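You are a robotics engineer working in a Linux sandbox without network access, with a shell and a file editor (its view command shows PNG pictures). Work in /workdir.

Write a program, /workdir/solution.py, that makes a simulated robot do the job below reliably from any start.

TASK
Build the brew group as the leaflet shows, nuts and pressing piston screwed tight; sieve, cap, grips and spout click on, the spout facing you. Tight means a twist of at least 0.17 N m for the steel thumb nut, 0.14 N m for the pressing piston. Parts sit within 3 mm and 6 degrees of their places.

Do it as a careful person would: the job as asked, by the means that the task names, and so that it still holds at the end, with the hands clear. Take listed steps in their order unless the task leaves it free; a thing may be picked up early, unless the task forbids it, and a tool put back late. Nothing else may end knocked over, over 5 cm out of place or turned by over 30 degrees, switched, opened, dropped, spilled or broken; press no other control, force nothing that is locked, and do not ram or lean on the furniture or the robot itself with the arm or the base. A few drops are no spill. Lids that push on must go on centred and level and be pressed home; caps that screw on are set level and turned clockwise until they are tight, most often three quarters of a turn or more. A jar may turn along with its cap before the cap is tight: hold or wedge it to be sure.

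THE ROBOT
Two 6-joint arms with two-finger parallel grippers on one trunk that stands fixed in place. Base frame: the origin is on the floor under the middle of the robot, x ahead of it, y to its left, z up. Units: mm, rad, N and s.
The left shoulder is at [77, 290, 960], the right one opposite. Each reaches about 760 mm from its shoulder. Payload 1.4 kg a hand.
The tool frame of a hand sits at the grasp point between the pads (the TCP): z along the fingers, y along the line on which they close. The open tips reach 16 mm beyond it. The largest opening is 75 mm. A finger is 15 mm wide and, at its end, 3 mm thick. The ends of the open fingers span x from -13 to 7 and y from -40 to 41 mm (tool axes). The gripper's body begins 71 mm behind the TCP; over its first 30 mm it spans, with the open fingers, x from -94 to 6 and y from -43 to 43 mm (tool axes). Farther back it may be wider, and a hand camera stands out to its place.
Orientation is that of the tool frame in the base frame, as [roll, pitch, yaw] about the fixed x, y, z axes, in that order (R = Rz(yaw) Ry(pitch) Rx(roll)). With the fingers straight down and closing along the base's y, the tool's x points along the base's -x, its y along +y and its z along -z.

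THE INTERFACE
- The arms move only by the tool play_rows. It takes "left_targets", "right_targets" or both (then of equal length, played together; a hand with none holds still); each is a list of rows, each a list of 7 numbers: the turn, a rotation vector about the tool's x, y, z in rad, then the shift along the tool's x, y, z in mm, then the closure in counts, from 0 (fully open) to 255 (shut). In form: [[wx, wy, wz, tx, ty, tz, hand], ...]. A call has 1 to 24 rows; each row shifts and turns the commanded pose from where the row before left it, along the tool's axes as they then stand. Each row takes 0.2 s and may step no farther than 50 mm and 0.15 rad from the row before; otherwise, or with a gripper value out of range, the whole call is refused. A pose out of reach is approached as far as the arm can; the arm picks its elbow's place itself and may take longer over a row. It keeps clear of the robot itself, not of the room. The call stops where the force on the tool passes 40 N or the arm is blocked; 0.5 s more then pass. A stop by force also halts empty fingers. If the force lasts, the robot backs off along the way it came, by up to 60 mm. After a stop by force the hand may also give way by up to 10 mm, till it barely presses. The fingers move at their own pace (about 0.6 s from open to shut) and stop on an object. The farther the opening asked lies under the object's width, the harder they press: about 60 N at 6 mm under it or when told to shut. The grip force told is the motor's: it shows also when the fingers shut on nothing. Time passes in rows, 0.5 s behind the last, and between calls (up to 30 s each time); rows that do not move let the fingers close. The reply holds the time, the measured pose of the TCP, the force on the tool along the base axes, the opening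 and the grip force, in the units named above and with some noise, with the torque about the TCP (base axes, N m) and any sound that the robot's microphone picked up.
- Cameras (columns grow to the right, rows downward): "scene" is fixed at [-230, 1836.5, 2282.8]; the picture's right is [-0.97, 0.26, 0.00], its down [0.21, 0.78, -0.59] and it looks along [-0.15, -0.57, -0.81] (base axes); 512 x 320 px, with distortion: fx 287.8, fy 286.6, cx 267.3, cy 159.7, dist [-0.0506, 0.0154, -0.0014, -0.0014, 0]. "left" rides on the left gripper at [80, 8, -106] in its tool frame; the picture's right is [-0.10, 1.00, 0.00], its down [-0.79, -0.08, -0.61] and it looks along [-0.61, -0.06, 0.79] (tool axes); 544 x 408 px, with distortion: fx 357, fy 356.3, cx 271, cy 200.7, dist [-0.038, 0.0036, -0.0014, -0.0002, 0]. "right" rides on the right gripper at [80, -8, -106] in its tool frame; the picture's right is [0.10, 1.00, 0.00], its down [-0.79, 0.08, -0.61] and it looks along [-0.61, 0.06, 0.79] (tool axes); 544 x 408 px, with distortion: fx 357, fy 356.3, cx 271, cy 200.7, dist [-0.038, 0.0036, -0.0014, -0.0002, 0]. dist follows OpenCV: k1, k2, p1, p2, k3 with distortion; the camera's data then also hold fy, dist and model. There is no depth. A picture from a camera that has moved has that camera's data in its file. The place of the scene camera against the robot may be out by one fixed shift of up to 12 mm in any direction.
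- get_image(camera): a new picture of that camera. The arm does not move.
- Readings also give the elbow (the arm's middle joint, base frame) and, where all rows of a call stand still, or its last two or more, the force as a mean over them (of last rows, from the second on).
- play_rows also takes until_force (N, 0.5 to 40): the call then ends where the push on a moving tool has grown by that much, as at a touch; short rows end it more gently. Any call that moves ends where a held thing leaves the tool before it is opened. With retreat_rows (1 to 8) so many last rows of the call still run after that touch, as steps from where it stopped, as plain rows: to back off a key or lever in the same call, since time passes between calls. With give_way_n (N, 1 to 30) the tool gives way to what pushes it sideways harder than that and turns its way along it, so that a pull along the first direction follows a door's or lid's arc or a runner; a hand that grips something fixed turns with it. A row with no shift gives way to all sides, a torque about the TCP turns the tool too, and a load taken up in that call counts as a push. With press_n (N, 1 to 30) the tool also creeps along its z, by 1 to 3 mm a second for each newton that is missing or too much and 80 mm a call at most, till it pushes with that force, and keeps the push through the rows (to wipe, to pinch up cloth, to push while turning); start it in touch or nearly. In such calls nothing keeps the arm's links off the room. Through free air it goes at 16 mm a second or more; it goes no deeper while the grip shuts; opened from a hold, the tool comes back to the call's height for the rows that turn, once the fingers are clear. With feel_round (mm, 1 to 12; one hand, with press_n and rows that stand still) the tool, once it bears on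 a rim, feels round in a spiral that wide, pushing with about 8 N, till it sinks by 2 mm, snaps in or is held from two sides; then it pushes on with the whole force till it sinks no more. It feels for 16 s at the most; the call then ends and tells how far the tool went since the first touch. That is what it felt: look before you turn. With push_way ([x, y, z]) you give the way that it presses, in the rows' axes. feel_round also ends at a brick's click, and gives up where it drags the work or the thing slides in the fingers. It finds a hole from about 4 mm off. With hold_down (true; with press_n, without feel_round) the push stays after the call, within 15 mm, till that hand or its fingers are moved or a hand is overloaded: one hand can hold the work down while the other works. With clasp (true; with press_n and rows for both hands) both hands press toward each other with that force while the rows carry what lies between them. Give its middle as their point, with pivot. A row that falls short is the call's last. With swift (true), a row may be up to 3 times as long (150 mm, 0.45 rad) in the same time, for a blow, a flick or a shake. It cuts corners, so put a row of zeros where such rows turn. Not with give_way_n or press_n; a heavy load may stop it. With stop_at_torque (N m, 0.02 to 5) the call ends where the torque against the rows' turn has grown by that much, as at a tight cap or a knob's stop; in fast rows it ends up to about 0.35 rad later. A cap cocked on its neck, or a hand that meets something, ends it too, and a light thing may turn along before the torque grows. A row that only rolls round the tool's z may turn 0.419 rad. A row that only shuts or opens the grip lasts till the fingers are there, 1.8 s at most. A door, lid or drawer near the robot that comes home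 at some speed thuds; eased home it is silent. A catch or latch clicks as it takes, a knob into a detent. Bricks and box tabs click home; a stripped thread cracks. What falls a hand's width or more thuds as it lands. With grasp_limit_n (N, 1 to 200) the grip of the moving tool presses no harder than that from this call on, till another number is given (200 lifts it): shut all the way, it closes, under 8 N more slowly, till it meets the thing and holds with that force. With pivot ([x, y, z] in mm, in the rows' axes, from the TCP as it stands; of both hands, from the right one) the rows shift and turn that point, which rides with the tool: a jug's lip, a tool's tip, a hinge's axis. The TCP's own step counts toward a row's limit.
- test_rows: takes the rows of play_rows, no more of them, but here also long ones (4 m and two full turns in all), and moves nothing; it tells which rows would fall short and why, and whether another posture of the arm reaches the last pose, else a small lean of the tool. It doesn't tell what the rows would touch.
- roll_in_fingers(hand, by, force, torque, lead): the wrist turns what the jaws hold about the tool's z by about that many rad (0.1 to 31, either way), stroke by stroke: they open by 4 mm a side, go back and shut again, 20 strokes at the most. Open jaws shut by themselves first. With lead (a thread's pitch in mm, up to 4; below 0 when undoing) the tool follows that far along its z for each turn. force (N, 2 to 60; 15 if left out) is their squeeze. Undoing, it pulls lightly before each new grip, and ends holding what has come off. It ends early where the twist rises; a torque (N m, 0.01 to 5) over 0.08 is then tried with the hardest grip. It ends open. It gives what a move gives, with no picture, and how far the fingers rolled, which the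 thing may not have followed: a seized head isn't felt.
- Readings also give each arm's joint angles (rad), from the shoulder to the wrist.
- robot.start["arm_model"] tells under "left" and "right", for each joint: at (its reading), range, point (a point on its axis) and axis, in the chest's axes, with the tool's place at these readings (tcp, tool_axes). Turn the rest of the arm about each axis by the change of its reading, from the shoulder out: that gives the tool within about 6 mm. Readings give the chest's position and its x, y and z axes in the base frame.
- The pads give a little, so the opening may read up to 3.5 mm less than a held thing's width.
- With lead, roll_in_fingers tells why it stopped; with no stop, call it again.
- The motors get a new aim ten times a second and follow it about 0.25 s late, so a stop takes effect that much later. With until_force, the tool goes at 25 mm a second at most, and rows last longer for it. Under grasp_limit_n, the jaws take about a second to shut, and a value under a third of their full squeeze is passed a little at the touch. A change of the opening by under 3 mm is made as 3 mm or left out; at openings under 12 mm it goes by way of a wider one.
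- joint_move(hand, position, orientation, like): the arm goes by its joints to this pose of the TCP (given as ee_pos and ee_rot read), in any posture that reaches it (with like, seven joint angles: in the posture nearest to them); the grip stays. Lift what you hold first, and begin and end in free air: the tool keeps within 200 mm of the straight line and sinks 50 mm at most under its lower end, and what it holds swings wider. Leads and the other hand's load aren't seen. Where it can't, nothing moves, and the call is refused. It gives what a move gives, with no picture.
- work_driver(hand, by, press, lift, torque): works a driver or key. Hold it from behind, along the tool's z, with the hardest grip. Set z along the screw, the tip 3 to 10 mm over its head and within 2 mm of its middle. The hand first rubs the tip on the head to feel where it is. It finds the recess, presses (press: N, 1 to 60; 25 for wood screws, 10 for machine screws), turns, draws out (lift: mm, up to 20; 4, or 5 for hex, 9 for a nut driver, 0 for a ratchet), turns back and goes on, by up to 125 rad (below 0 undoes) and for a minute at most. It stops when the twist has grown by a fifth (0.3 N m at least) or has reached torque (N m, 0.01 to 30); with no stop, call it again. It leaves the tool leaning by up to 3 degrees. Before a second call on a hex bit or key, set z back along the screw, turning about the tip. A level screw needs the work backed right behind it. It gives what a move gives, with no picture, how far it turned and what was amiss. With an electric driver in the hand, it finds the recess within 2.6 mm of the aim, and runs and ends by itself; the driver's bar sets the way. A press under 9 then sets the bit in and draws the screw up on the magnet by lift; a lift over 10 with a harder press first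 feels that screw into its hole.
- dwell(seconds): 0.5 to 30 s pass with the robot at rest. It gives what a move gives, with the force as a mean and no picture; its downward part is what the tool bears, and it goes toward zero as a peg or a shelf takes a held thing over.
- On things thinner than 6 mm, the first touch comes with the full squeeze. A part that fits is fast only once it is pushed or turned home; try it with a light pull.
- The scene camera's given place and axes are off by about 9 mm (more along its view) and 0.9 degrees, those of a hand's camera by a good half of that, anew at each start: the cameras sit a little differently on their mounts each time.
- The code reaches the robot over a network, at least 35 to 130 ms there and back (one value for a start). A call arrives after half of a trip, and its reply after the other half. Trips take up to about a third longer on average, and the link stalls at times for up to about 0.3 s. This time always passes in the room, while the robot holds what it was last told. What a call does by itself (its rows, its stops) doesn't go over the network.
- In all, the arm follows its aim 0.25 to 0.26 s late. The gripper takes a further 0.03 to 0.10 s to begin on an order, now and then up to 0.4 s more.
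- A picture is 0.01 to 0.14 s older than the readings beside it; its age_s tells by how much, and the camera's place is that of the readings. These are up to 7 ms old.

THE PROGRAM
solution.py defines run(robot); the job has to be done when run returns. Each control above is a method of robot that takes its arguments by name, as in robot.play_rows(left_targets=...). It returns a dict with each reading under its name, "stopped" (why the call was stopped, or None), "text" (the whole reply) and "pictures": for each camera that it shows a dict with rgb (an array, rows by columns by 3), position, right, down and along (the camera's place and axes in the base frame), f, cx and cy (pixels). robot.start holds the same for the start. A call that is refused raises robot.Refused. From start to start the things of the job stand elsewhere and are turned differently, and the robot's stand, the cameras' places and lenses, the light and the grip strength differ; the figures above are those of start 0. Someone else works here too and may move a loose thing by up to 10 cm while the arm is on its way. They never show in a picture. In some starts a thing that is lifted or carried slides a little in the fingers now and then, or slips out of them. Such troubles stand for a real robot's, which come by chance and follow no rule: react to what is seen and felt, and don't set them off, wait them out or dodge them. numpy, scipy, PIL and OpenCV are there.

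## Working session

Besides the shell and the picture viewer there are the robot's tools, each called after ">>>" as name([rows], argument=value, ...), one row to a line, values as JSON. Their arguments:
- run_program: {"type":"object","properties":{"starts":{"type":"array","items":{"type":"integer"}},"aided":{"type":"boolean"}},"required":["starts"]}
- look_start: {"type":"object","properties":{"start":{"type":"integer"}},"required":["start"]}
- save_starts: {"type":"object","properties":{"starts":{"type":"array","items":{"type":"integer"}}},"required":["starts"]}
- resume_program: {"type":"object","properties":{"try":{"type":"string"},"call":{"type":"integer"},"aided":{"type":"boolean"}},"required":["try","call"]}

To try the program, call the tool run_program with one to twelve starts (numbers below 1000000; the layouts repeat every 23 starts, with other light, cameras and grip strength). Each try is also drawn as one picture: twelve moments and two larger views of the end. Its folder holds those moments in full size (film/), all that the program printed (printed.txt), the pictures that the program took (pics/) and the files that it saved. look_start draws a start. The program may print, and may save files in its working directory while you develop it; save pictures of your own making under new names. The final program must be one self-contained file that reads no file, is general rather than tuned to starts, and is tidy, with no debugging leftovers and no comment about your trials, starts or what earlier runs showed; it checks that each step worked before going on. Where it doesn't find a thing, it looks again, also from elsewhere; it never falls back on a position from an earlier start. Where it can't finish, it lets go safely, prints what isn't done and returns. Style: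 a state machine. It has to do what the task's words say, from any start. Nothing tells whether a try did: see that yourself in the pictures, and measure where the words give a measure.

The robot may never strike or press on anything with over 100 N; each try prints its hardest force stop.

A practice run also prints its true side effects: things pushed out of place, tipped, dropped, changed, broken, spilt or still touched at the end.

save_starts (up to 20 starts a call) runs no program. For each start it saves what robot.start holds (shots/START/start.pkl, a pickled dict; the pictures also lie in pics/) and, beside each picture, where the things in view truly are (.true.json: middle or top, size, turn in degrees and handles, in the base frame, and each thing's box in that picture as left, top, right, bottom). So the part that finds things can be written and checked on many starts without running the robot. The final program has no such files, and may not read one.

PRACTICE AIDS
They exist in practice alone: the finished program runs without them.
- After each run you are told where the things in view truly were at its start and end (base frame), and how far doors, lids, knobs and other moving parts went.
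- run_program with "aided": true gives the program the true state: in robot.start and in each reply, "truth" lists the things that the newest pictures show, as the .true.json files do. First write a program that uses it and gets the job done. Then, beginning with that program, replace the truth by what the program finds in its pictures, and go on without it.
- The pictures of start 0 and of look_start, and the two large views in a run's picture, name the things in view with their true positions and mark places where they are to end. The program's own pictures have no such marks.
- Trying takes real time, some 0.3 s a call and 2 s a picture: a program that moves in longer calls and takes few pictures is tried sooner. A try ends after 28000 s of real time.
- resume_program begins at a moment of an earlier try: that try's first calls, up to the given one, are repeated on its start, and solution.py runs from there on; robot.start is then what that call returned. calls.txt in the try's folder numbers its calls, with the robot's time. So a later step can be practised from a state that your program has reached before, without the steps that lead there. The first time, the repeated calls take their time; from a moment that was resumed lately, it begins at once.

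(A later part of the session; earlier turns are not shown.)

```bash
cd /workdir; cat src/m_worker.py
```

```text
# ---------------------------------------------------------------- skills: moving, looking, taking and fitting

SURVEY = {  # x, y, z, heading, pitch, lean
    "left": ((270, 540, 970, -40, 5, -5), (310, 480, 940, -20, 10, -15), (410, 550, 940, -50, 15, 5),
             (470, 370, 940, 90, 10, 0), (500, 410, 1000, -40, 15, 10), (440, 330, 940, -40, 15, -10),
             (310, 310, 940, -40, 15, -15), (500, 120, 940, -30, 15, -15), (400, 20, 940, -70, 15, 0)),
    "right": ((300, -440, 940, 50, 5, 10), (370, -420, 940, 30, 10, 15), (490, -370, 940, 90, -30, 0),
              (520, -280, 970, 30, 15, 0), (420, -240, 940, -40, 10, 0), (310, -260, 940, 30, 15, 15),
              (420, -280, 940, 50, 15, 10), (450, -120, 940, 90, 5, 0), (360, 50, 940, 40, 15, 15))}
FOUND = 0.42  # the likeness from which a match counts
IN_FINGERS = sigmas((1.0, 0.2, 1.0), (1.0, 3.0, 1.0))
PLAY = sigmas(0.15, 0.2)
PAD = shift(z=10)


class Worker:
    def __init__(self, robot):
        self.body = Body(robot)
        self.arms = list(self.body.arms.values())
        self.bench, self.base, self.built = None, None, {}
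        self.drag_force = {arm: 7.0 for arm in self.arms}

    # -- moving

    def space(self, arm, but=None):
        other = self.body.other(arm)
        return Space(arm, self.bench, but, [other.balls(other.q)])

    def travel(self, arm, goal, width=None):
        """Takes an arm to a posture on a free way; the other arm makes room if it has to."""
        other = self.body.other(arm)
        if self.space(arm).clearance(goal) < min(Space(arm, self.bench).clearance(goal), 5):
            self.park(other)
        change = width is not None and abs(width - arm.width) > 3
        early = change and self.space(arm).clearance(arm.q, width) > 8
        arm.width = width if early else arm.width
        way = self.space(arm).path(goal, patient=self.parked(other))
        if way is None and not self.parked(other):
            if not np.allclose(goal, parking(arm)):
                self.park(other)
            way = self.space(arm).path(goal)
        if way is None:
            raise Trouble("no free way for the %s arm" % arm.hand)
        if not self.body.follow(arm, way, 30 if len(way) > 1 else 40, width if early else None) or abs(arm.q - goal).max() > 0.06:
            raise Trouble("the %s arm was held up" % arm.hand)
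        if change and not early:
            self.body.grip(arm, width)

    def parked(self, arm):
        return abs(arm.q - parking(arm)).max() < 0.1

    def park(self, arm):
        if not self.parked(arm):
            self.travel(arm, parking(arm))

    # -- looking

    def survey(self):
        """Pictures of the whole bench from well above it."""
        shots = []
        for arm in self.arms:
            for k, (*place, heading, pitch, lean) in enumerate(SURVEY[arm.hand]):
                goal = arm.joints_for(hand_pose(place, heading * DEG, pitch * DEG, lean * DEG)).clip(*JOINT_RANGE)
                if not self.bench:
                    self.body.follow(arm, [goal], width={0: 75, 1: 45, 2: 14}.get(k))
                elif self.space(arm).clearance(goal) > 12:
                    self.travel(arm, goal, 14)
                shots.append(self.body.look(arm))
            self.park(arm) if self.bench else self.body.follow(arm, [parking(arm)])
        return shots

    def take_stock(self):
        """Calibrates the cameras and arms on the boards and the base. Gives the survey's pictures."""
        for arm in self.arms:
            self.body.rest(arm)
            self.body.follow(arm, [parking(arm)])
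        shots = self.survey()

        def adjust(sightings):
            calibrate(self.arms, [sighting for sighting in sightings if sighting.count > 20])
            for shot in shots:
                shot.locate()

        for arm in self.arms:
            own = [shot for shot in shots if shot.arm is arm]
            fit_mount(arm, own[:2] + own[4::2])
            arm.tint = table_tint([shot.picture for shot in own])
        adjust([])
        boards = rough_boards(shots)
        for reach in (50, 25, 10):
            adjust([Sighting(shot, board, [], (reach, reach), BoardPicture(shot)) for shot in shots for board in boards])
        landmarks = boards
        for reaches in ((5, 4, 3, 2), (4, 3, 2, 1.5), (3, 2, 1.5, 1.5)):
            sightings = [Sighting(shot, thing, landmarks[2:], reaches) for shot in shots for thing in landmarks]
            adjust([sighting for sighting in sightings if sighting.support > 0.35])
            self.bench = Bench(boards, *colour_plan(shots, "table"))
            self.base = self.base or Thing("base", self.find_base(shots))
            landmarks = boards + [self.base]
        self.bench.things = [self.base]
        return shots

    def find_base(self, shots, near=np.zeros(3), within=2000):
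        score, T = Search(self.bench, shots, self.loose).find("base", near, within)
        if score < 0.3:
            raise Trouble("the base was not found")
        options = T, T @ turn(Z, np.pi)
        if self.base:
            return max(options, key=lambda option: option[:3, 0] @ self.base.T[:3, 0])
        return max(options, key=lambda option: label_contrast(option, shots))

    @property
    def loose(self):
        return [thing for thing in self.bench.things if thing is not self.base and thing not in self.built]

    def find_parts(self, shots, steps):
        """Finds the parts for some steps anew."""
        self.bench.things = [self.base, *self.built]
        search = Search(self.bench, shots, self.bench.things)
        for kind in sorted((step.kind for step in steps), key=list(PAINT).index):
            score, T = search.find(kind)
            if score > 0.28:
                self.bench.things.append(Thing(kind, T))
                search.add(self.bench.things[-1])
            trace_thing(kind, score, T)

    def view_of(self, thing, distance, arms, shots=(), elevation=55):
        """A picture of a thing from another side than the given ones."""
        points, cameras = apply(thing.T, probes(thing.kind)), [shot.camera for shot in shots]
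        screens = [other.shown() for other in self.bench.things if other is not thing and np.linalg.norm(other.middle - thing.middle) < 220]
        options = []
        for arm in arms:
            other = self.body.other(arm)
            hand = [Shown(solid, [Link(other.tool @ T)]) for solid, T in other.shapes()] if len(arms) == 1 else []
            space = self.space(arm) if hand else Space(arm, self.bench)
            cost, goal = space.viewpoint(points, distance, cameras, elevation, screens + hand)
            options.append((cost + 0.25 * self.parked(arm) + np.linalg.norm(SHOULDERS[arm.hand] - thing.middle) / 2000, arm, goal))
        _, arm, goal = min(options, key=first)
        if goal is None:
            raise Trouble("no view of the " + thing.kind)
        self.travel(arm, goal, WIDEST)
        return self.body.look(arm)

    def inspect(self, thing):
        """Takes a close look at a loose part from two sides, or more if it is not where it was."""
        shots, others = [], [other for other in self.bench.things if other is not thing]
        for extra in (0, 0, 120, 0, 120):
            shots = shots[-3:] + [self.view_of(thing, 160 + 1.2 * thing.solid.radius + extra, self.arms, shots[-2:])]
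            if len(shots) > 1:
                score, T = Search(self.bench, shots, others).find(thing.kind, thing.middle, 60 if len(shots) == 2 else 160)
                trace_thing(thing.kind, score, T, shots)
                if score > 0.3:
                    moved = np.linalg.norm(apply(T, thing.solid.middle) - thing.middle)
                    thing.T = T
                    if score > FOUND and moved < 30:
                        return True
        return False

    def move_build(self, T):
        for thing in [*self.built, self.base]:
            thing.T = T @ inv(self.base.T) @ thing.T

    def measure(self, shots, holder=None, free=None, reaches=(7, 5, 4, 3, 2, 1.5)):
        """Fits the build, the hands and a held part to pictures that were all taken as things now stand.

        Gives the likeness of each thing, and for each arm the change from its own reckoning to the fit.
        """
        stand = Link(self.base.T, sigmas((0.7, 0.7, 0.02), (0.01, 0.01, 0.4)))
        tools = {arm: Link(arm.tool, sigmas(0.6, 0.1)) for arm in self.arms}
        items = {self.base: Shown(self.base.solid, [stand])}
        for thing in self.built:
            spread = sigmas(2, 4) if thing is free else PLAY
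            items[thing] = Shown(thing.solid, [stand, Link(inv(stand.T) @ thing.T, spread)])
        if holder:
            items[holder.held] = Shown(holder.held.solid, [tools[holder], Link(PAD, IN_FINGERS), Link(inv(PAD) @ holder.in_hand)])
        views = []
        for shot in shots:
            other = self.body.other(shot.arm)
            hand = [Shown(solid, [tools[other], Link(T)], 0) for solid, T in other.shapes()]
            views.append(shot.view([*items.values(), *hand], tools[shot.arm]))
        fit(views, reaches, 300)
        scores = {}
        for thing, item in items.items():
            thing.T = chained(item.links)
            shares, counts = np.transpose([view.support(item) for view in views])
            scores[thing] = shares @ counts / (counts.sum() + 3)
        if holder:
            holder.in_hand = chained(items[holder.held].links[1:])
        trace_views(views, items[holder.held if holder else free or self.base])
        return scores, {arm: tools[arm].T @ inv(arm.tool) for arm in self.arms}

    # -- the base

    def look_at_base(self):
        shots = []
        for _ in range(3):
            shots.append(self.view_of(self.base, 270, self.arms, shots))
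            score, T = refit_base(self.base.T, shots, self.loose, (0, -9, 9, -20, 20))
            if score < FOUND:
                score, T = refit_base(self.base.T, shots, self.loose, (-8, 8), itertools.product((-12, 12), (-12, 12)))
            if score < FOUND and len(shots) > 1:
                score, T = refit_base(self.find_base(shots, self.base.middle, 200), shots, self.loose)
            trace_thing("base", score, T)
            if score > FOUND:
                return self.move_build(T)
        raise Trouble("the base was not found")

    def drag_base(self, goal):
        """Takes the base by a rod, bears half its weight and slides it some way toward its goal."""
        taken = (self.bench.ground(PLAN) > TABLE) | (self.bench.room == 0)
        for thing in self.loose:
            taken[cells_of(thing.cloud)] = True
        room, options = depth_in(~taken) - depth_in(taken), []
        for side in (1, -1):
            way = pulls(self.base.T, goal, side, room)
            for part in (way, way[:1]):
                if found := rod_grasp(self.arms, self.bench, self.base, side, part):
                    options.append((base_error(part[-1][1], goal, room) + found[0], side, part, *found[1:]))
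                    break
        if not options:
            raise Trouble("no hold on the base")
        _, side, way, arm, tool = min(options, key=first)
        self.park(self.body.other(arm))
        self.travel(arm, arm.joints_for(tool @ shift(z=-LIFT)), 36)
        self.body.line(arm, tool)
        self.body.grip(arm, 0)
        for pull, _ in way if 4 < arm.width < 10 else ():
            start, force = arm.tool, self.drag_force[arm] * unit(pull) + 10 * Z
            shares = np.r_[0, 0, 0, np.linspace(0, 1, 12), np.ones(5)]
            efforts = np.r_[0.25, 0.5, 0.75, np.ones(13), 0.75, 0.5, 0.25, 0]
            path = [arm.joints_for(pose(share * pull) @ start) for share in shares]
            self.body.play(arm, [q + arm.pushing(q, effort * force) - arm.resistance(q)[0] for q, effort in zip(path, efforts)])
            moved = (arm.tool - start)[:3, 3] * [1, 1, 0]
            self.move_build(dragged(self.base.T, side, moved))
            self.drag_force[arm] = np.clip(self.drag_force[arm] + 0.2 * (pull - moved) @ unit(pull), 2, 16)
            trace('  drag', arm.hand, pull, moved, self.base.T[:2, 3], yaw_of(self.base.T) / DEG, self.drag_force[arm])
        self.body.play(arm, [arm.at_ease])
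        self.body.line(arm, arm.tool @ shift(z=-LIFT), width=36)

    # -- taking and putting down

    def last_look(self, arm, thing):
        """A part's likeness from just over it, and how far off the arm reckons it. The things round it tell the height."""
        shot, tool = self.body.look(arm), Link(arm.tool, sigmas(1.0, 0.05))
        near = [(other.solid, other.T) for other in [thing, *self.bench.things, *self.bench.boards]
                if np.linalg.norm(other.middle - thing.middle) < 200]
        near = near[:1] + [pair for pair in near if pair[1] is not thing.T] + [(HOLDERS[board.kind], board.T) for board in self.bench.boards]
        items = [Shown(solid, [Link(pose(T[:3, 3]), sigmas((0.5, 0.5, 0.05), (0.02, 0.02, 0.3))), Link(pose(R=T[:3, :3]))]) for solid, T in near]
        view = shot.view(items, tool)
        fit([view], (10, 9, 7, 5, 4, 3, 2, 1.5), 160)
        trace_views([view], items[0])
        seen = arm.tool @ inv(tool.T) @ chained(items[0].links)
        return likeness(thing.kind, shot, view, items[0])[0], apply(seen, thing.solid.middle) - thing.middle

    def take(self, thing, move):
        """Picks a part up. Tells whether it was there."""
        arm, body = move.arm, self.body
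        self.park(body.other(arm))
        self.travel(arm, arm.joints_for(shift(z=LIFT) @ move.pick), move.opening)
        score, miss = self.last_look(arm, thing)
        trace('  take', thing.kind, arm.hand, score, miss)
        if score < 0.25 or np.linalg.norm(miss) > 8:
            return False
        tool = pose(miss) @ move.pick
        body.line(arm, shift(z=16) @ tool)
        if np.linalg.norm((arm.tool - tool)[:2, 3]) > (move.opening - move.grasp.width) / 5:
            body.correct(arm, shift(z=14) @ tool)
        body.line(arm, shift(z=0.5) @ tool, 5)
        error = body.settle(arm, tool, PAD[:3, 3], within=1.4, tries=3)
        body.grip(arm, 0, SQUEEZE.get(thing.kind, 200))
        slip = offset(arm.tool, tool)
        trace('  shut', arm.width, move.grasp.width, error, slip * [1, 1, 1, 57, 57, 57])
        if not -4.5 < arm.width - move.grasp.width < 1.5:
            self.let_go(arm, move.opening)
            return False
        arm.held, arm.in_hand = thing, nudge(np.eye(4), slip * [1, 0, 1, 0, 1, 0]) @ inv(move.grasp.T)
        body.line(arm, shift(z=LIFT) @ arm.tool)
        thing.T = arm.tool @ arm.in_hand
        return True

    def let_go(self, arm, width, up=LIFT):
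        self.body.play(arm, [arm.at_ease])
        if arm.held:
            arm.held.T, arm.held = arm.tool @ arm.in_hand, None
        self.body.line(arm, shift(z=up) @ arm.tool, 10, width)

    def put_down(self, move):
        arm, thing = move.arm, move.arm.held
        tool = move.goal @ move.grasp.T
        cloud = apply(tool @ arm.in_hand, thing.solid.extremes)
        tool = shift(z=(self.bench.ground(cloud) - cloud[:, 2]).max()) @ tool
        self.travel(arm, arm.joints_for(shift(z=LIFT) @ tool))
        self.body.line(arm, shift(z=-3.5) @ tool, 7)
        self.let_go(arm, min(move.grasp.width + 16, WIDEST))

    # -- fitting

    def seat_of(self, step):
        """Where a step's part belongs, given how the part that takes it stands."""
        for thing, earlier in self.built.items():
            if thing.kind == HOSTS.get(step.kind):
                return thing.T @ inv(earlier.seat) @ step.seat
        return self.base.T @ step.seat

    def present(self, arm, step, spin):
        """Holds the part over its seat and looks at both with both cameras. Gives the seat as the arm reckons it."""
        thing, other = arm.held, self.body.other(arm)
        tool = self.seat_of(step) @ shift(z=step.depth + 7) @ spin @ inv(arm.in_hand)
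        if np.linalg.norm((tool - arm.tool)[:3, 3]) > 15:
            self.travel(arm, arm.joints_for(pose(8 * Z + self.seat_of(step)[:3, 2] * [16, 16, 4]) @ tool))
        self.body.line(arm, tool, 6)
        thing.T = arm.tool @ arm.in_hand
        own = self.body.look(arm)
        side = self.view_of(thing, 190 + thing.solid.radius / 2, [other], [own], 25) if self.parked(other) else self.body.look(other)
        before = arm.in_hand
        scores, changes = self.measure([own, side], arm)
        trace('  scores', np.array(list(scores.values())), 'hand', offset(before, arm.in_hand) * [1, 1, 1, 57, 57, 57],
              'shift', [apply(changes[a], thing.middle) - thing.middle for a in self.arms])
        return inv(changes[arm]) @ self.seat_of(step) @ spin

    def short_of(self, arm, seat):
        """How far the held part still is from its seat."""
        return offset(seat, arm.tool @ arm.in_hand)[2]

    def enter(self, arm, entry):
        """Sets the held part against the mouth of its seat. Tells how deep it went."""
        axis, point, tool = entry[:3, 2], arm.in_hand[:3, 3], entry @ inv(arm.in_hand)
        error = self.body.settle(arm, tool, point, axis, 0.5, (1.8, 5.5), 6)
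        joints, J = arm.fine_joints(point, axis)
        lever = -J[:, 0] @ axis
        advance = np.eye(6)[joints[0]] * ((self.short_of(arm, entry) + 5) / lever + np.sign(lever) * FRICTION)
        before = offset(entry, arm.tool @ arm.in_hand)
        self.body.play(arm, [arm.at_ease + share * advance for share in (0.4, 0.55, 0.7, 0.85, 1)])
        trace('  enter', error, before * [1, 1, 1, 57, 57, 57], offset(entry, arm.tool @ arm.in_hand) * [1, 1, 1, 57, 57, 57])
        return -self.short_of(arm, entry)

    def push(self, arm, seat, force, stir=0.0):
        """Pushes the held part toward its seat for a moment, while a sideways force goes round."""
        q, point = arm.q, (arm.tool @ arm.in_hand)[:3, 3]
        efforts = np.r_[0.2, 0.4, 0.6, 0.8, np.ones(16 if stir else 3), 0.65, 0.3, 0]
        angles = np.arange(len(efforts)) * 0.9
        stirs = stir * efforts * np.linspace(0.3, 1.1, len(efforts))
        forces = np.c_[stirs * np.cos(angles), stirs * np.sin(angles), -force * efforts] @ seat[:3, :3].T
        self.body.play(arm, [arm.at_ease + arm.pushing(q, force, point) for force in forces])
        trace('  push', force, stir, offset(seat, arm.tool @ arm.in_hand) * [1, 1, 1, 57, 57, 57])

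    def insert(self, arm, step, seat):
        """Works the held part into its seat. Tells whether it went in."""
        self.body.sounds = ""
        depth = self.enter(arm, seat @ shift(z=step.depth))
        if step.torque:
            return True
        if depth < 3:
            self.push(arm, seat, 4, 2.5)
        if self.short_of(arm, seat) > step.depth - 3 and not step.press:
            return False
        self.body.line(arm, seat @ shift(z=-1.5) @ inv(arm.in_hand), 6)
        trace('  slid', offset(seat, arm.tool @ arm.in_hand) * [1, 1, 1, 57, 57, 57])
        if self.short_of(arm, seat) > 1.2 and not step.press:
            self.push(arm, seat, 7, 3)
        if step.press:
            self.push(arm, seat, step.press)
        return self.short_of(arm, seat) < 4

    def withdraw(self, arm, step, seat):
        self.body.line(arm, seat @ shift(z=step.depth + 12) @ inv(arm.in_hand), 8)

    def stroke(self, arm, centre, angle, sink, width=None, **options):
        """Turns the hand clockwise about an upright axis."""
        start, shares = arm.tool, np.linspace(0, 1, int(abs(angle) / 0.3) + 2)[1:]
        path = [arm.joints_for(pose(centre - share * sink * Z) @ turn(Z, -share * angle) @ pose(-centre) @ start) for share in shares]
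        self.body.play(arm, arm.lead(path + path[-1:]), width, swift=True, **options)
        trace('  stroke', angle, 'lag', (arm.aim - arm.at_ease) * 1000, 'off', offset(arm.pose_at(path[-1]), arm.tool)[:3], arm.width, np.array(self.body.reading[arm.hand + '_ft_torque']))

    def screw(self, arm, thing, builtin):
        point, _, width, depth, _ = HOLDS[thing.kind][0]
        for k in range(14):
            self.misfit(thing)
            centre = apply(thing.T, point)
            heading = np.arctan2(*(centre - SHOULDERS[arm.hand])[1::-1])
            tool = hand_pose(centre + (TIP - depth) * Z, heading + (0.7 if builtin else 1.2))
            if k == 0:
                self.travel(arm, arm.joints_for(shift(z=14) @ tool), width + 12)
            self.body.line(arm, tool, 6, width + 12)
            self.body.correct(arm, tool)
            if builtin:
                reading = self.body.robot.roll_in_fingers(hand=arm.hand, by=6.2, force=15, torque=0.28, lead=2.0)
                self.body.take_in(arm, reading, [])
                arm.closure = closure_for(arm.width)
                trace('  rolled', offset(tool, arm.tool), arm.width)
                self.body.rest(arm)
                if 'twist' in reading['text'] and k > 0 and offset(self.seat_of(self.built[thing]), thing.T)[2] < 1.5: break
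            else:
                self.stroke(arm, centre, 2.4, 2, 0, grasp_limit_n=18)
                tight = (arm.q - arm.aim)[5] > 0.03
                self.stroke(arm, centre, -2.4, -1, width + 10)
                if tight and offset(self.seat_of(self.built[thing]), thing.T)[2] < 1.5: break
        self.body.line(arm, shift(z=16) @ arm.tool, 8, width + 12)

    def misfit(self, thing):
        """Looks at a part of the build with both cameras. Gives its likeness and how it is off its seat."""
        scores, _ = self.measure([self.body.look(arm) for arm in self.arms], free=thing)
        twist = offset(self.seat_of(self.built[thing]), thing.T)
        trace('  misfit', thing.kind, scores[thing], twist[:3], angle_between(thing.T[:3, 2], self.seat_of(self.built[thing])[:3, 2]) / DEG, true_in(self.base, thing))
        return scores[thing], twist
```

>>> run_program(starts=[16,1,10,17], aided=true)

```text
start 16: the program ran to its end; ended at 340 s after 159 calls; force stops 0; side effects: bg piston is still touched; picture: runs/018_start16/film.png
truly, at the start (base frame, mm): brew group base middle [489.0, -8.0, 810.0], turned -73.0 degrees; ejector piston middle [366.0, 189.0, 770.0], turned -61.0 degrees; locking pin middle [397.0, 236.0, 755.0], turned -88.0 degrees; piston ring middle [385.0, 301.0, 758.0], turned -88.0 degrees; brew cylinder middle [478.0, 203.0, 770.0], turned -88.0 degrees; long spring middle [475.0, 298.0, 777.0], turned -88.0 degrees; side frame middle [580.0, 296.0, 801.0], turned -88.0 degrees; long spring middle [473.0, 358.0, 777.0], turned -88.0 degrees; side frame middle [583.0, 207.0, 801.0], turned -88.0 degrees; head plate middle [649.0, -150.0, 755.0], turned -97.0 degrees; valve plunger middle [394.0, -144.0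, 763.0], turned 57.0 degrees; coffee sieve middle [383.0, 370.0, 758.0], turned -88.0 degrees; steel thumb nut middle [532.0, -182.0, 755.0], turned 15.0 degrees; steel thumb nut middle [486.0, -194.0, 755.0], turned -39.0 degrees; pressing piston middle [474.0, -378.0, 778.0], turned -163.0 degrees; valve cap middle [334.0, -209.0, 752.0], turned -6.0 degrees
truly, at the end (base frame, mm): brew group base middle [383.0, 0.0, 810.0], turned -88.0 degrees; ejector piston middle [380.0, -1.0, 816.0], turned -135.0 degrees; locking pin middle [397.0, 236.0, 755.0], turned -88.0 degrees; piston ring middle [385.0, 301.0, 758.0], turned -88.0 degrees; brew cylinder middle [478.0, 203.0, 770.0], turned -88.0 degrees; long spring middle [475.0, 298.0, 777.0], turned -88.0 degrees; side frame middle [580.0, 296.0, 801.0], turned -88.0 degrees; long spring middle [473.0, 358.0, 777.0], turned -88.0 degrees; side frame middle [583.0, 207.0, 801.0], turned -88.0 degrees; head plate middle [649.0, -150.0, 755.0], turned -97.0 degrees; valve plunger middle [494.0, -275.0, 763.0], turned 29.0 degrees; coffee sieve middle [383.0, 370.0, 758.0], turned -88.0 degrees; steel thumb nut middle [532.0, -182.0, 755.0], turned 15.0 degrees; steel thumb nut middle [486.0, -194.0, 755.0], turned -39.0 degrees; pressing piston middle [474.0, -378.0, 778.0], turned -163.0 degrees; valve cap middle [334.0, -209.0, 752.0], turned -6.0 degrees

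start 1: the program ran to its end; ended at 66 s after 42 calls; force stops 0; side effects: none; picture: runs/018_start1/film.png
truly, at the start (base frame, mm): brew group base middle [570.0, 60.0, 810.0], turned -83.0 degrees; ejector piston middle [414.0, 240.0, 770.0], turned 176.0 degrees; locking pin middle [346.0, 317.0, 755.0], turned 102.0 degrees; piston ring middle [369.0, 368.0, 758.0], turned -91.0 degrees; brew cylinder middle [488.0, 246.0, 770.0], turned 91.0 degrees; long spring middle [459.0, 362.0, 777.0], turned -91.0 degrees; side frame middle [564.0, 356.0, 801.0], turned -91.0 degrees; long spring middle [460.0, 422.0, 777.0], turned -91.0 degrees; side frame middle [563.0, 266.0, 801.0], turned -91.0 degrees; head plate middle [626.0, -251.0, 759.0], turned -103.0 degrees; valve plunger middle [516.0, -364.0, 763.0], turned 3.0 degrees; coffee sieve middle [370.0, 438.0, 758.0], turned -91.0 degrees; steel thumb nut middle [535.0, -172.0, 755.0], turned -14.0 degrees; steel thumb nut middle [557.0, -112.0, 755.0], turned -163.0 degrees; pressing piston middle [509.0, -309.0, 778.0], turned -23.0 degrees; valve cap middle [401.0, -51.0, 752.0], turned 144.0 degrees
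truly, at the end (base frame, mm): brew group base middle [570.0, 60.0, 810.0], turned -83.0 degrees; ejector piston middle [414.0, 240.0, 770.0], turned 176.0 degrees; brew cylinder middle [488.0, 246.0, 770.0], turned 91.0 degrees; side frame middle [564.0, 356.0, 801.0], turned -91.0 degrees; side frame middle [563.0, 266.0, 801.0], turned -91.0 degrees; head plate middle [626.0, -251.0, 759.0], turned -103.0 degrees; valve plunger middle [516.0, -364.0, 763.0], turned 3.0 degrees; steel thumb nut middle [535.0, -172.0, 755.0], turned -14.0 degrees; steel thumb nut middle [557.0, -112.0, 755.0], turned -163.0 degrees; pressing piston middle [509.0, -309.0, 778.0], turned -23.0 degrees; valve cap middle [401.0, -51.0, 752.0], turned 144.0 degrees; coffee spout middle [442.0, -363.0, 757.0], turned -59.0 degrees; release grip middle [357.0, -327.0, 755.0], turned 148.0 degrees; release grip middle [436.0, -104.0, 752.0], turned 37.0 degrees; brew group parts board middle [474.0, 336.0, 755.0], turned -91.0 degrees; brew group fittings board middle [490.0, -247.0, 748.0], turned -87.0 degrees

start 10: the program ran to its end; ended at 388 s after 175 calls; force stops 0; side effects: bg side2 is still touched; picture: runs/018_start10/film.png
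truly, at the start (base frame, mm): brew group base middle [585.0, 3.0, 810.0], turned -78.0 degrees; ejector piston middle [391.0, 218.0, 770.0], turned -112.0 degrees; piston ring middle [357.0, 298.0, 758.0], turned -83.0 degrees; brew cylinder middle [459.0, 209.0, 770.0], turned -83.0 degrees; side frame middle [552.0, 311.0, 801.0], turned -83.0 degrees; long spring middle [440.0, 363.0, 777.0], turned -83.0 degrees; side frame middle [563.0, 221.0, 801.0], turned -83.0 degrees; head plate middle [601.0, -230.0, 763.0], turned 90.0 degrees; coffee sieve middle [349.0, 367.0, 758.0], turned -83.0 degrees; steel thumb nut middle [479.0, -224.0, 755.0], turned 33.0 degrees; steel thumb nut middle [531.0, -225.0, 755.0], turned -4.0 degrees; pressing piston middle [525.0, -305.0, 778.0], turned 91.0 degrees; valve cap middle [376.0, -230.0, 760.0], turned 80.0 degrees; coffee spout middle [426.0, -355.0, 757.0], turned 152.0 degrees; release grip middle [532.0, -384.0, 755.0], turned -66.0 degrees; release grip middle [374.0, -286.0, 755.0], turned -20.0 degrees
truly, at the end (base frame, mm): brew group base middle [380.0, -1.0, 810.0], turned -91.0 degrees; ejector piston middle [391.0, 218.0, 770.0], turned -112.0 degrees; locking pin middle [430.0, 453.0, 747.0], turned -58.0 degrees; piston ring middle [357.0, 298.0, 758.0], turned -83.0 degrees; side frame middle [552.0, 311.0, 801.0], turned -83.0 degrees; side frame middle [381.0, -57.0, 843.0], turned -91.0 degrees; head plate middle [601.0, -230.0, 763.0], turned 90.0 degrees; coffee sieve middle [349.0, 367.0, 758.0], turned -83.0 degrees; steel thumb nut middle [479.0, -224.0, 755.0], turned 33.0 degrees; steel thumb nut middle [531.0, -225.0, 755.0], turned -4.0 degrees; pressing piston middle [525.0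, -305.0, 778.0], turned 91.0 degrees; valve cap middle [376.0, -230.0, 760.0], turned 80.0 degrees; coffee spout middle [426.0, -355.0, 757.0], turned 152.0 degrees; release grip middle [532.0, -384.0, 755.0], turned -66.0 degrees; release grip middle [374.0, -286.0, 755.0], turned -20.0 degrees; brew group fittings board middle [497.0, -273.0, 748.0], turned -92.0 degrees

start 17: the program ran to its end; ended at 310 s after 142 calls; force stops 0; side effects: bg pin is still touched; picture: runs/018_start17/film.png
truly, at the start (base frame, mm): brew group base middle [526.0, 109.0, 810.0], turned -59.0 degrees; ejector piston middle [371.0, 231.0, 762.0], turned -91.0 degrees; locking pin middle [385.0, 356.0, 755.0], turned -91.0 degrees; piston ring middle [376.0, 421.0, 758.0], turned -91.0 degrees; brew cylinder middle [465.0, 320.0, 770.0], turned -91.0 degrees; long spring middle [466.0, 415.0, 777.0], turned -91.0 degrees; side frame middle [571.0, 409.0, 801.0], turned -91.0 degrees; long spring middle [467.0, 475.0, 777.0], turned -91.0 degrees; side frame middle [570.0, 319.0, 801.0], turned -91.0 degrees; head plate middle [628.0, -228.0, 761.0], turned 77.0 degrees; valve plunger middle [391.0, -267.0, 763.0], turned 94.0 degrees; coffee sieve middle [377.0, 491.0, 758.0], turned -91.0 degrees; steel thumb nut middle [548.0, -68.0, 755.0], turned 90.0 degrees; steel thumb nut middle [553.0, -149.0, 755.0], turned 164.0 degrees; pressing piston middle [511.0, -205.0, 778.0], turned -95.0 degrees; valve cap middle [335.0, -254.0, 752.0], turned 5.0 degrees
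truly, at the end (base frame, mm): brew group base middle [375.0, 99.0, 810.0], turned -92.0 degrees; ejector piston middle [422.0, -133.0, 770.0], turned -114.0 degrees; locking pin middle [349.0, 167.0, 771.0], turned -91.0 degrees; piston ring middle [377.0, 421.0, 758.0], turned -91.0 degrees; brew cylinder middle [465.0, 320.0, 770.0], turned -91.0 degrees; long spring middle [467.0, 415.0, 777.0], turned -91.0 degrees; side frame middle [571.0, 409.0, 801.0], turned -91.0 degrees; long spring middle [467.0, 475.0, 777.0], turned -91.0 degrees; side frame middle [571.0, 319.0, 801.0], turned -91.0 degrees; head plate middle [628.0, -228.0, 761.0], turned 77.0 degrees; valve plunger middle [391.0, -267.0, 763.0], turned 94.0 degrees; coffee sieve middle [377.0, 491.0, 758.0], turned -91.0 degrees; steel thumb nut middle [553.0, -149.0, 755.0], turned 164.0 degrees; pressing piston middle [511.0, -205.0, 778.0], turned -95.0 degrees; valve cap middle [335.0, -254.0, 752.0], turned 5.0 degrees; coffee spout middle [390.0, -227.0, 757.0], turned -142.0 degrees
```

```bash
cd /workdir; cat src/e_kinematics.py src/f_arm.py
```

```text
# ---------------------------------------------------------------- the arm's kinematics
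# Joints: yaw, shoulder, elbow, wrist pitch, wrist lean and roll, counted alike for both arms.

SHOULDERS = {hand: np.array([60.0, 300.0 * SIDE[hand], 960.0]) for hand in HANDS}
AXES = (2, 1, 1, 1, 0, 2)
LIMBS = np.array([[0, 0, 0], [20, 0, 0], [0, 0, 264], [-60, 0, 245], [0, 0, -74], [0, 0, 0]], float)
WRIST_TO_TOOL = pose([-44, 0, -166.3], np.diag([-1.0, 1, -1]))
PITCH_ZERO = np.array([0, 0, 0, np.pi, 0, 0])
JOINT_RANGE = np.array([[-2.4, -1.2, 0.42, -1.535, -1.535, -2.059], [2.4, 2.05, 3.0, 1.535, 1.535, 2.059]])


def about(axis, angles):
    """Rotation matrices about a coordinate axis."""
    i, j = (axis + 1) % 3, (axis + 2) % 3
    R = np.zeros(np.shape(angles) + (3, 3))
    R[..., axis, axis] = 1
    R[..., i, i] = R[..., j, j] = np.cos(angles)
    R[..., j, i] = np.sin(angles)
    R[..., i, j] = -R[..., j, i]
    return R


def joint_frames(hand, q):
    """The tool's pose, and each joint's place and axis, for one set of joint angles or a stack of them."""
    q = np.asarray(q) - PITCH_ZERO
    R, p, places, axes = np.broadcast_to(np.eye(3), q.shape[:-1] + (3, 3)), SHOULDERS[hand], [], []
    for k, axis in enumerate(AXES):
        p = p + R @ LIMBS[k]
        R = R @ about(axis, q[..., k])
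        places.append(p)
        axes.append(R[..., axis])
    T = np.zeros(q.shape[:-1] + (4, 4))
    T[..., :3, :3], T[..., :3, 3], T[..., 3, 3] = R, p, 1
    return T @ WRIST_TO_TOOL, np.stack(places, -2), np.stack(axes, -2)


def forward(hand, q):
    return joint_frames(hand, q)[0]


def jacobian(hand, q):
    """How the joints shift and turn the tool, along the base axes."""
    T, places, axes = joint_frames(hand, q)
    return np.c_[np.cross(axes, T[:3, 3] - places), axes].T


def inverse(hand, T):
    """The joint angles for a tool pose or a stack of them. Out of reach, the elbow comes out straight."""
    W = T @ inv(WRIST_TO_TOOL)
    w = W[..., :3, 3] - SHOULDERS[hand]
    yaw = np.arctan2(w[..., 1], w[..., 0])
    R = about(2, -yaw) @ W[..., :3, :3]
    pitch, lean = np.arctan2(R[..., 0, 2], R[..., 2, 2]), -np.arcsin(R[..., 1, 2].clip(-1, 1))
    roll = np.arctan2(R[..., 1, 0], R[..., 1, 1])
    out = np.hypot(w[..., 0], w[..., 1]) - LIMBS[4, 2] * np.sin(pitch) - LIMBS[1, 0]
    up = w[..., 2] - LIMBS[4, 2] * np.cos(pitch)
    upper, fore = np.linalg.norm(LIMBS[2:4], axis=1)
    bend = np.arccos(((out ** 2 + up ** 2 - upper ** 2 - fore ** 2) / (2 * upper * fore)).clip(-1, 1))
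    shoulder = np.arctan2(out, up) - np.arctan2(fore * np.sin(bend), upper + fore * np.cos(bend))
    elbow = bend - np.arctan2(LIMBS[3, 0], LIMBS[3, 2])
    return np.stack([yaw, shoulder, elbow, np.pi + pitch - shoulder - elbow, lean, roll], -1)


def leeway(q):
    """How far the nearest joint is from the end of its range."""
    return np.minimum(q - JOINT_RANGE[0], JOINT_RANGE[1] - q).min(-1)


def read_joints(hand, reading):
    """The joint angles that best agree with both the joints and the tool pose of a reading."""
    raw, s = reading[hand + "_joint angles"], SIDE[hand]
    q = np.array([-s * raw[0], raw[1], raw[3], raw[4], s * (raw[5] - np.pi / 2), s * raw[6]])
    miss = reading[hand + "_ee_pos"] - forward(hand, q)[:3, 3]
    J = jacobian(hand, q)[:3]
    return q + J.T @ np.linalg.solve(J @ J.T + 200.0 ** 2 * np.eye(3), miss)


# ---------------------------------------------------------------- one arm: where it truly is, and how to command it

STIFFNESS = np.array([80, 80, 80, 10, 10, 10]) * 1000.0  # N mm for each rad
FRICTION = np.array([5, 9, 7.5, 9, 9.2, 10.5]) / 1000  # how far a moving joint trails its command without a load
BACKLASH = np.array([2.7, 1.0, 0.3, 0.2, 1.3, 1.2]) / 1000
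FLEX = np.array([0, 0.7, 4.0, 5.0, 3.0, 0]) / 1e6  # bend that the motors do not see, rad for each N mm
# An arm's errors: six joint offsets, the shift of its foot and the tilt of its foot.
ERROR_MEAN = np.array([0, 0.018, 0, 0, 0, 0, 0, 0, 0, 0, -0.018])
ERROR_SPREAD = np.array([0.01, 0.012, 0.015, 0.06, 0.03, 0.05, 4, 4, 5, 0.005, 0.01])
MID_REACH = np.array([0, 0.8, 1.3, 1.04, 0, 0])


def weight_torques(hand, q):
    T, places, axes = joint_frames(hand, q)
    points = np.array([places[1:3].mean(0), places[2:4].mean(0), places[3], places[4], apply(T, [-40, 0, -100])])
    borne = np.array([[14], [10], [4.5], [4], [7]]) * np.tri(5, 6, 1)
    return (borne * (np.cross(points[:, None] - places, -Z) * axes).sum(2)).sum(0)


def weight_bend(hand, q):
    """How much more than in mid-reach the arm's own weight bends its joints."""
    return FLEX * (weight_torques(hand, q) - [0, 9500, 5500, 400, 0, 0])


def foot(hand, errors):
    """Where an arm's foot stands, given that the arm was set up to read true in mid-reach."""
    tilt = pose(R=rot([*errors[9:11], 0]))
    read, true = forward(hand, [MID_REACH, MID_REACH + errors[:6]])[:, :3, 3]
    return pose(read - apply(tilt, true) + errors[6:9]) @ tilt


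class Arm:
    def __init__(self, hand, reading):
        self.hand, self.mount, self.tint = hand, nominal_mount(hand), np.zeros(2)
        self.q = read_joints(hand, reading)
        self.aim, self.slack = self.q.copy(), np.zeros(6)
        self.width, self.closure = reading[hand + "_gripper_width"], 0
        self.held, self.in_hand = None, None
        self.calibrate(ERROR_MEAN)

    def calibrate(self, errors):
        self.errors, self.foot = errors, foot(self.hand, errors)

    def resistance(self, q):
        """How far the joints droop under their command, and how far they trail it as they move."""
        sag = weight_torques(self.hand, q) / STIFFNESS
        return 0.028 * sag + (self.pushing(q, -WEIGHT.get(self.held.kind, 0.1) * Z) if self.held else 0), FRICTION + 0.1 * abs(sag)

    @property
    def at_ease(self):
        """The aim that keeps the arm where it is, with no force."""
        return self.q - self.resistance(self.q)[0]

    def note(self, reading, aims):
        """Takes in a reading after the joints were sent along the aims."""
        q, moved = self.q, self.q + self.slack
        for aim in aims:
            droop, friction = self.resistance(aim)
            q = q.clip(aim + droop - friction, aim + droop + friction)
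            moved = moved.clip(q - BACKLASH, q + BACKLASH)
            self.aim, self.slack = aim, moved - q
        self.q, self.width = read_joints(self.hand, reading), reading[self.hand + "_gripper_width"]

    @property
    def bent(self):
        """The joint angles with their play and bend."""
        return self.q + self.slack + weight_bend(self.hand, self.q)

    @property
    def tool(self):
        return self.true_pose(self.bent)

    def true_pose(self, bent):
        return self.foot @ forward(self.hand, bent + self.errors[:6])

    def pose_at(self, q):
        return self.true_pose(q + weight_bend(self.hand, q))

    def rough_joints(self, T):
        return inverse(self.hand, inv(self.foot) @ T) - self.errors[:6]

    def joints_for(self, T):
        q = self.rough_joints(T)
        return q - weight_bend(self.hand, q)

    def lead(self, path):
        """Aims that lie far enough ahead of a path for the joints to follow it against their friction and play."""
        aims, q, side = [], self.q + self.slack, ((self.aim - self.at_ease) / FRICTION).clip(-1, 1) / 2
        for target in path:
            moves, (droop, friction) = abs(target - q) > 0.0003, self.resistance(target)
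            side, q = np.where(moves, np.sign(target - q), side), np.where(moves, target, q)
            aims.append(target + side * (friction + BACKLASH) - droop)
        return aims

    def fine_joints(self, point, axis):
        """The joint that best moves a point of the tool along an axis, two that trim it sideways, and their levers."""
        J = jacobian(self.hand, self.q + self.errors[:6])
        J = J[:3] + np.cross(J[3:].T, self.tool[:3, :3] @ point).T
        options = [[1, 3, 4], [1, 2, 4], [3, 1, 4], [2, 1, 4]]
        worth = [abs(unit(J[:, o[0]]) @ axis * np.linalg.det(unit(J[:, o].T))) * (0.6 if 2 in o else 1) for o in options]
        joints = options[np.argmax(worth)]
        return joints, J[:, joints]

    def pushing(self, q, force, point=None):
        """What to add to an aim so that the tool pushes with a force at a point."""
        J = jacobian(self.hand, q)
        torque = np.zeros(3) if point is None else np.cross(point - self.pose_at(q)[:3, 3], force)
        return J.T @ np.r_[force, torque] / STIFFNESS

    def rows(self, aims):
        poses = forward(self.hand, np.array([self.aim, *aims]))
        return [[*step[3:], *step[:3], self.closure] for step in offset(poses[:-1], poses[1:]).tolist()]

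    def shapes(self, width=None):
        """The gripper's solids with their poses in the tool frame."""
        half = (self.width if width is None else width) / 2
        return [(FINGERS[self.hand, s], shift(y=s * half)) for s in (1, -1)] + [(PALM, np.eye(4)), (CAMERA_ARM, np.eye(4))]

    def balls(self, q):
        """Centres and radii of balls that cover the upper arm, the forearm, the wrist and the hand."""
        T, places, _ = joint_frames(self.hand, q + self.errors[:6])
        centres = np.r_[np.linspace(places[1], places[2], 5), np.linspace(places[2], places[3], 7)[1:], places[4:5],
                        apply(T, HAND_BALLS[:, :3])]
        return apply(self.foot, centres), np.r_[np.full(5, 60.0), np.full(5, 45.0), 55, 62, HAND_BALLS[:, 3]]


def closure_for(width):
    return int(round(255 * (1 - np.clip(width, 0, WIDEST) / WIDEST)))


def stepped(hand, waypoints, length=40.0, angle=0.13):
    """The straight joint path through the waypoints, cut into steps no longer than given; the first is left out."""
    path = []
    for a, b in zip(waypoints, waypoints[1:]):
        poses = forward(hand, np.linspace(a, b, 9))
        far = np.linalg.norm(np.diff(poses[:, :3, 3], axis=0), axis=1).max() / length
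        wide = np.linalg.norm(rotvec(poses[:-1, :3, :3].transpose(0, 2, 1) @ poses[1:, :3, :3]), axis=1).max() / angle
        path += list(np.linspace(a, b, int(8 * max(far, wide)) + 2)[1:])
    return path


class Body:
    """The robot's two arms, and the calls that move them."""

    def __init__(self, robot):
        self.robot, self.reading = robot, robot.start
        self.arms = {hand: Arm(hand, robot.start) for hand in HANDS}
        self.sounds = ""

    def other(self, arm):
        return self.arms[OTHER[arm.hand]]

    def rest(self, arm):
        """Makes the arm's command its present pose."""
        aim = arm.at_ease.clip(*JOINT_RANGE)
        T = forward(arm.hand, aim)
        with contextlib.suppress(self.robot.Refused):
            self.reading = self.robot.joint_move(hand=arm.hand, position=T[:3, 3].tolist(),
                                                 orientation=Rotation.from_matrix(T[:3, :3]).as_euler("xyz").tolist())
        arm.note(self.reading, [aim])

    def take_in(self, arm, reading, aims):
        trace_motion(arm, reading, aims)
        self.reading = reading
        self.sounds += reading["text"]
        arm.note(reading, aims)
        self.other(arm).note(reading, [])
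        trace_call(arm, reading)

    def play(self, arm, aims, width=None, **options):
        """Sets the fingers if a width is given, then sends aims to an arm, one a row. Tells whether all of them were carried out."""
        pace = 3 if options.get("swift") else 1
        aims, done = stepped(arm.hand, [arm.aim, *(aim.clip(*JOINT_RANGE) for aim in aims)], 49 * pace, 0.147 * pace), True
        if width is not None:
            arm.closure, aims = closure_for(width), [arm.aim] + aims
        while aims and done:
            batch, aims = aims[:24], aims[24:]
            self.take_in(arm, self.robot.play_rows(**{arm.hand + "_targets": arm.rows(batch)}, **options), batch)
            done = not self.reading["stopped"] and "out of reach" not in self.reading["text"]
        if not done:
            self.rest(arm)
        if arm.held and arm.width < 2.5:
            lost, arm.held = arm.held, None
            lost.T = arm.tool @ arm.in_hand
            raise Trouble("the %s slipped from the fingers" % lost.kind)
        return done

    def follow(self, arm, waypoints, length=40.0, width=None):
        """Moves along straight joint paths and eases into the last waypoint."""
        path = stepped(arm.hand, [arm.q + arm.slack, *waypoints], length, 0.125)
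        before = path[-2] if len(path) > 1 else arm.q + arm.slack
        return self.play(arm, arm.lead(path[:-1] + [0.2 * before + 0.8 * path[-1], path[-1], path[-1]]), width)

    def line(self, arm, target, length=15.0, width=None):
        """Moves the tool in a straight line."""
        start = arm.tool
        twist = offset(start, target)
        count = int(np.linalg.norm(twist[:3]) / (0.95 * length)) + 1
        return self.follow(arm, [arm.joints_for(nudge(start, twist * k / count)) for k in range(1, count + 1)], length, width)

    def correct(self, arm, target):
        """Takes out most of a small error with all joints."""
        miss, ahead = arm.joints_for(target) - arm.q - arm.slack, arm.aim - arm.at_ease
        _, friction = arm.resistance(arm.q)
        lag = np.where(np.sign(miss) * ahead > 0.5 * friction, np.minimum(abs(ahead), 1.2 * friction), 0.85 * friction + BACKLASH)
        self.play(arm, [arm.at_ease + (abs(miss) > 0.0015) * (miss + np.sign(miss) * lag)])

    def settle(self, arm, target, point, axis=Z, within=0.5, short=(-1.0, 1.0), tries=8):
        """Brings a point of the tool over its target, short of it along an axis by so much. Gives the error left.

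        The joints land a little off at random, so the wrist is trimmed again and again while friction holds the rest.
        """
        bias, trimmed = np.zeros(6), False
        for attempt in range(tries + 1):
            miss = apply(target, point) - apply(arm.tool, point)
            (_, *trims), J = arm.fine_joints(point, axis)
            steps = np.linalg.solve(J, miss)[1:]
            ahead, error = -miss @ axis, np.linalg.norm(miss - J[:, 0] * (miss @ axis) / (J[:, 0] @ axis))
            level = short[0] - 0.15 * attempt < ahead < short[1] + 0.15 * attempt
            if attempt == tries or level and error < within * (1 + 0.15 * attempt):
                return error
            trace('     settle', error, ahead, trims, steps * 1000)
            bias[trims] += 0.5 * trimmed * steps
            if trimmed := level and error < 4:
                aims = np.tile(arm.at_ease + bias, (4, 1))
                aims[:, trims] += steps + (arm.slack - BACKLASH + np.outer([1.7, 1.7, -0.8, -0.8], arm.resistance(arm.q)[1]))[:, trims]
                self.play(arm, aims)
            else:
                self.correct(arm, pose(np.mean(short) * axis) @ target)

    def look(self, arm):
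        return Shot(Picture(self.robot.get_image(camera=arm.hand)["pictures"][arm.hand]), arm)

    def grip(self, arm, width, force=200):
        """Opens the fingers to a width, or with a width of zero shuts them with a force."""
        return self.play(arm, [], width, grasp_limit_n=force)
```

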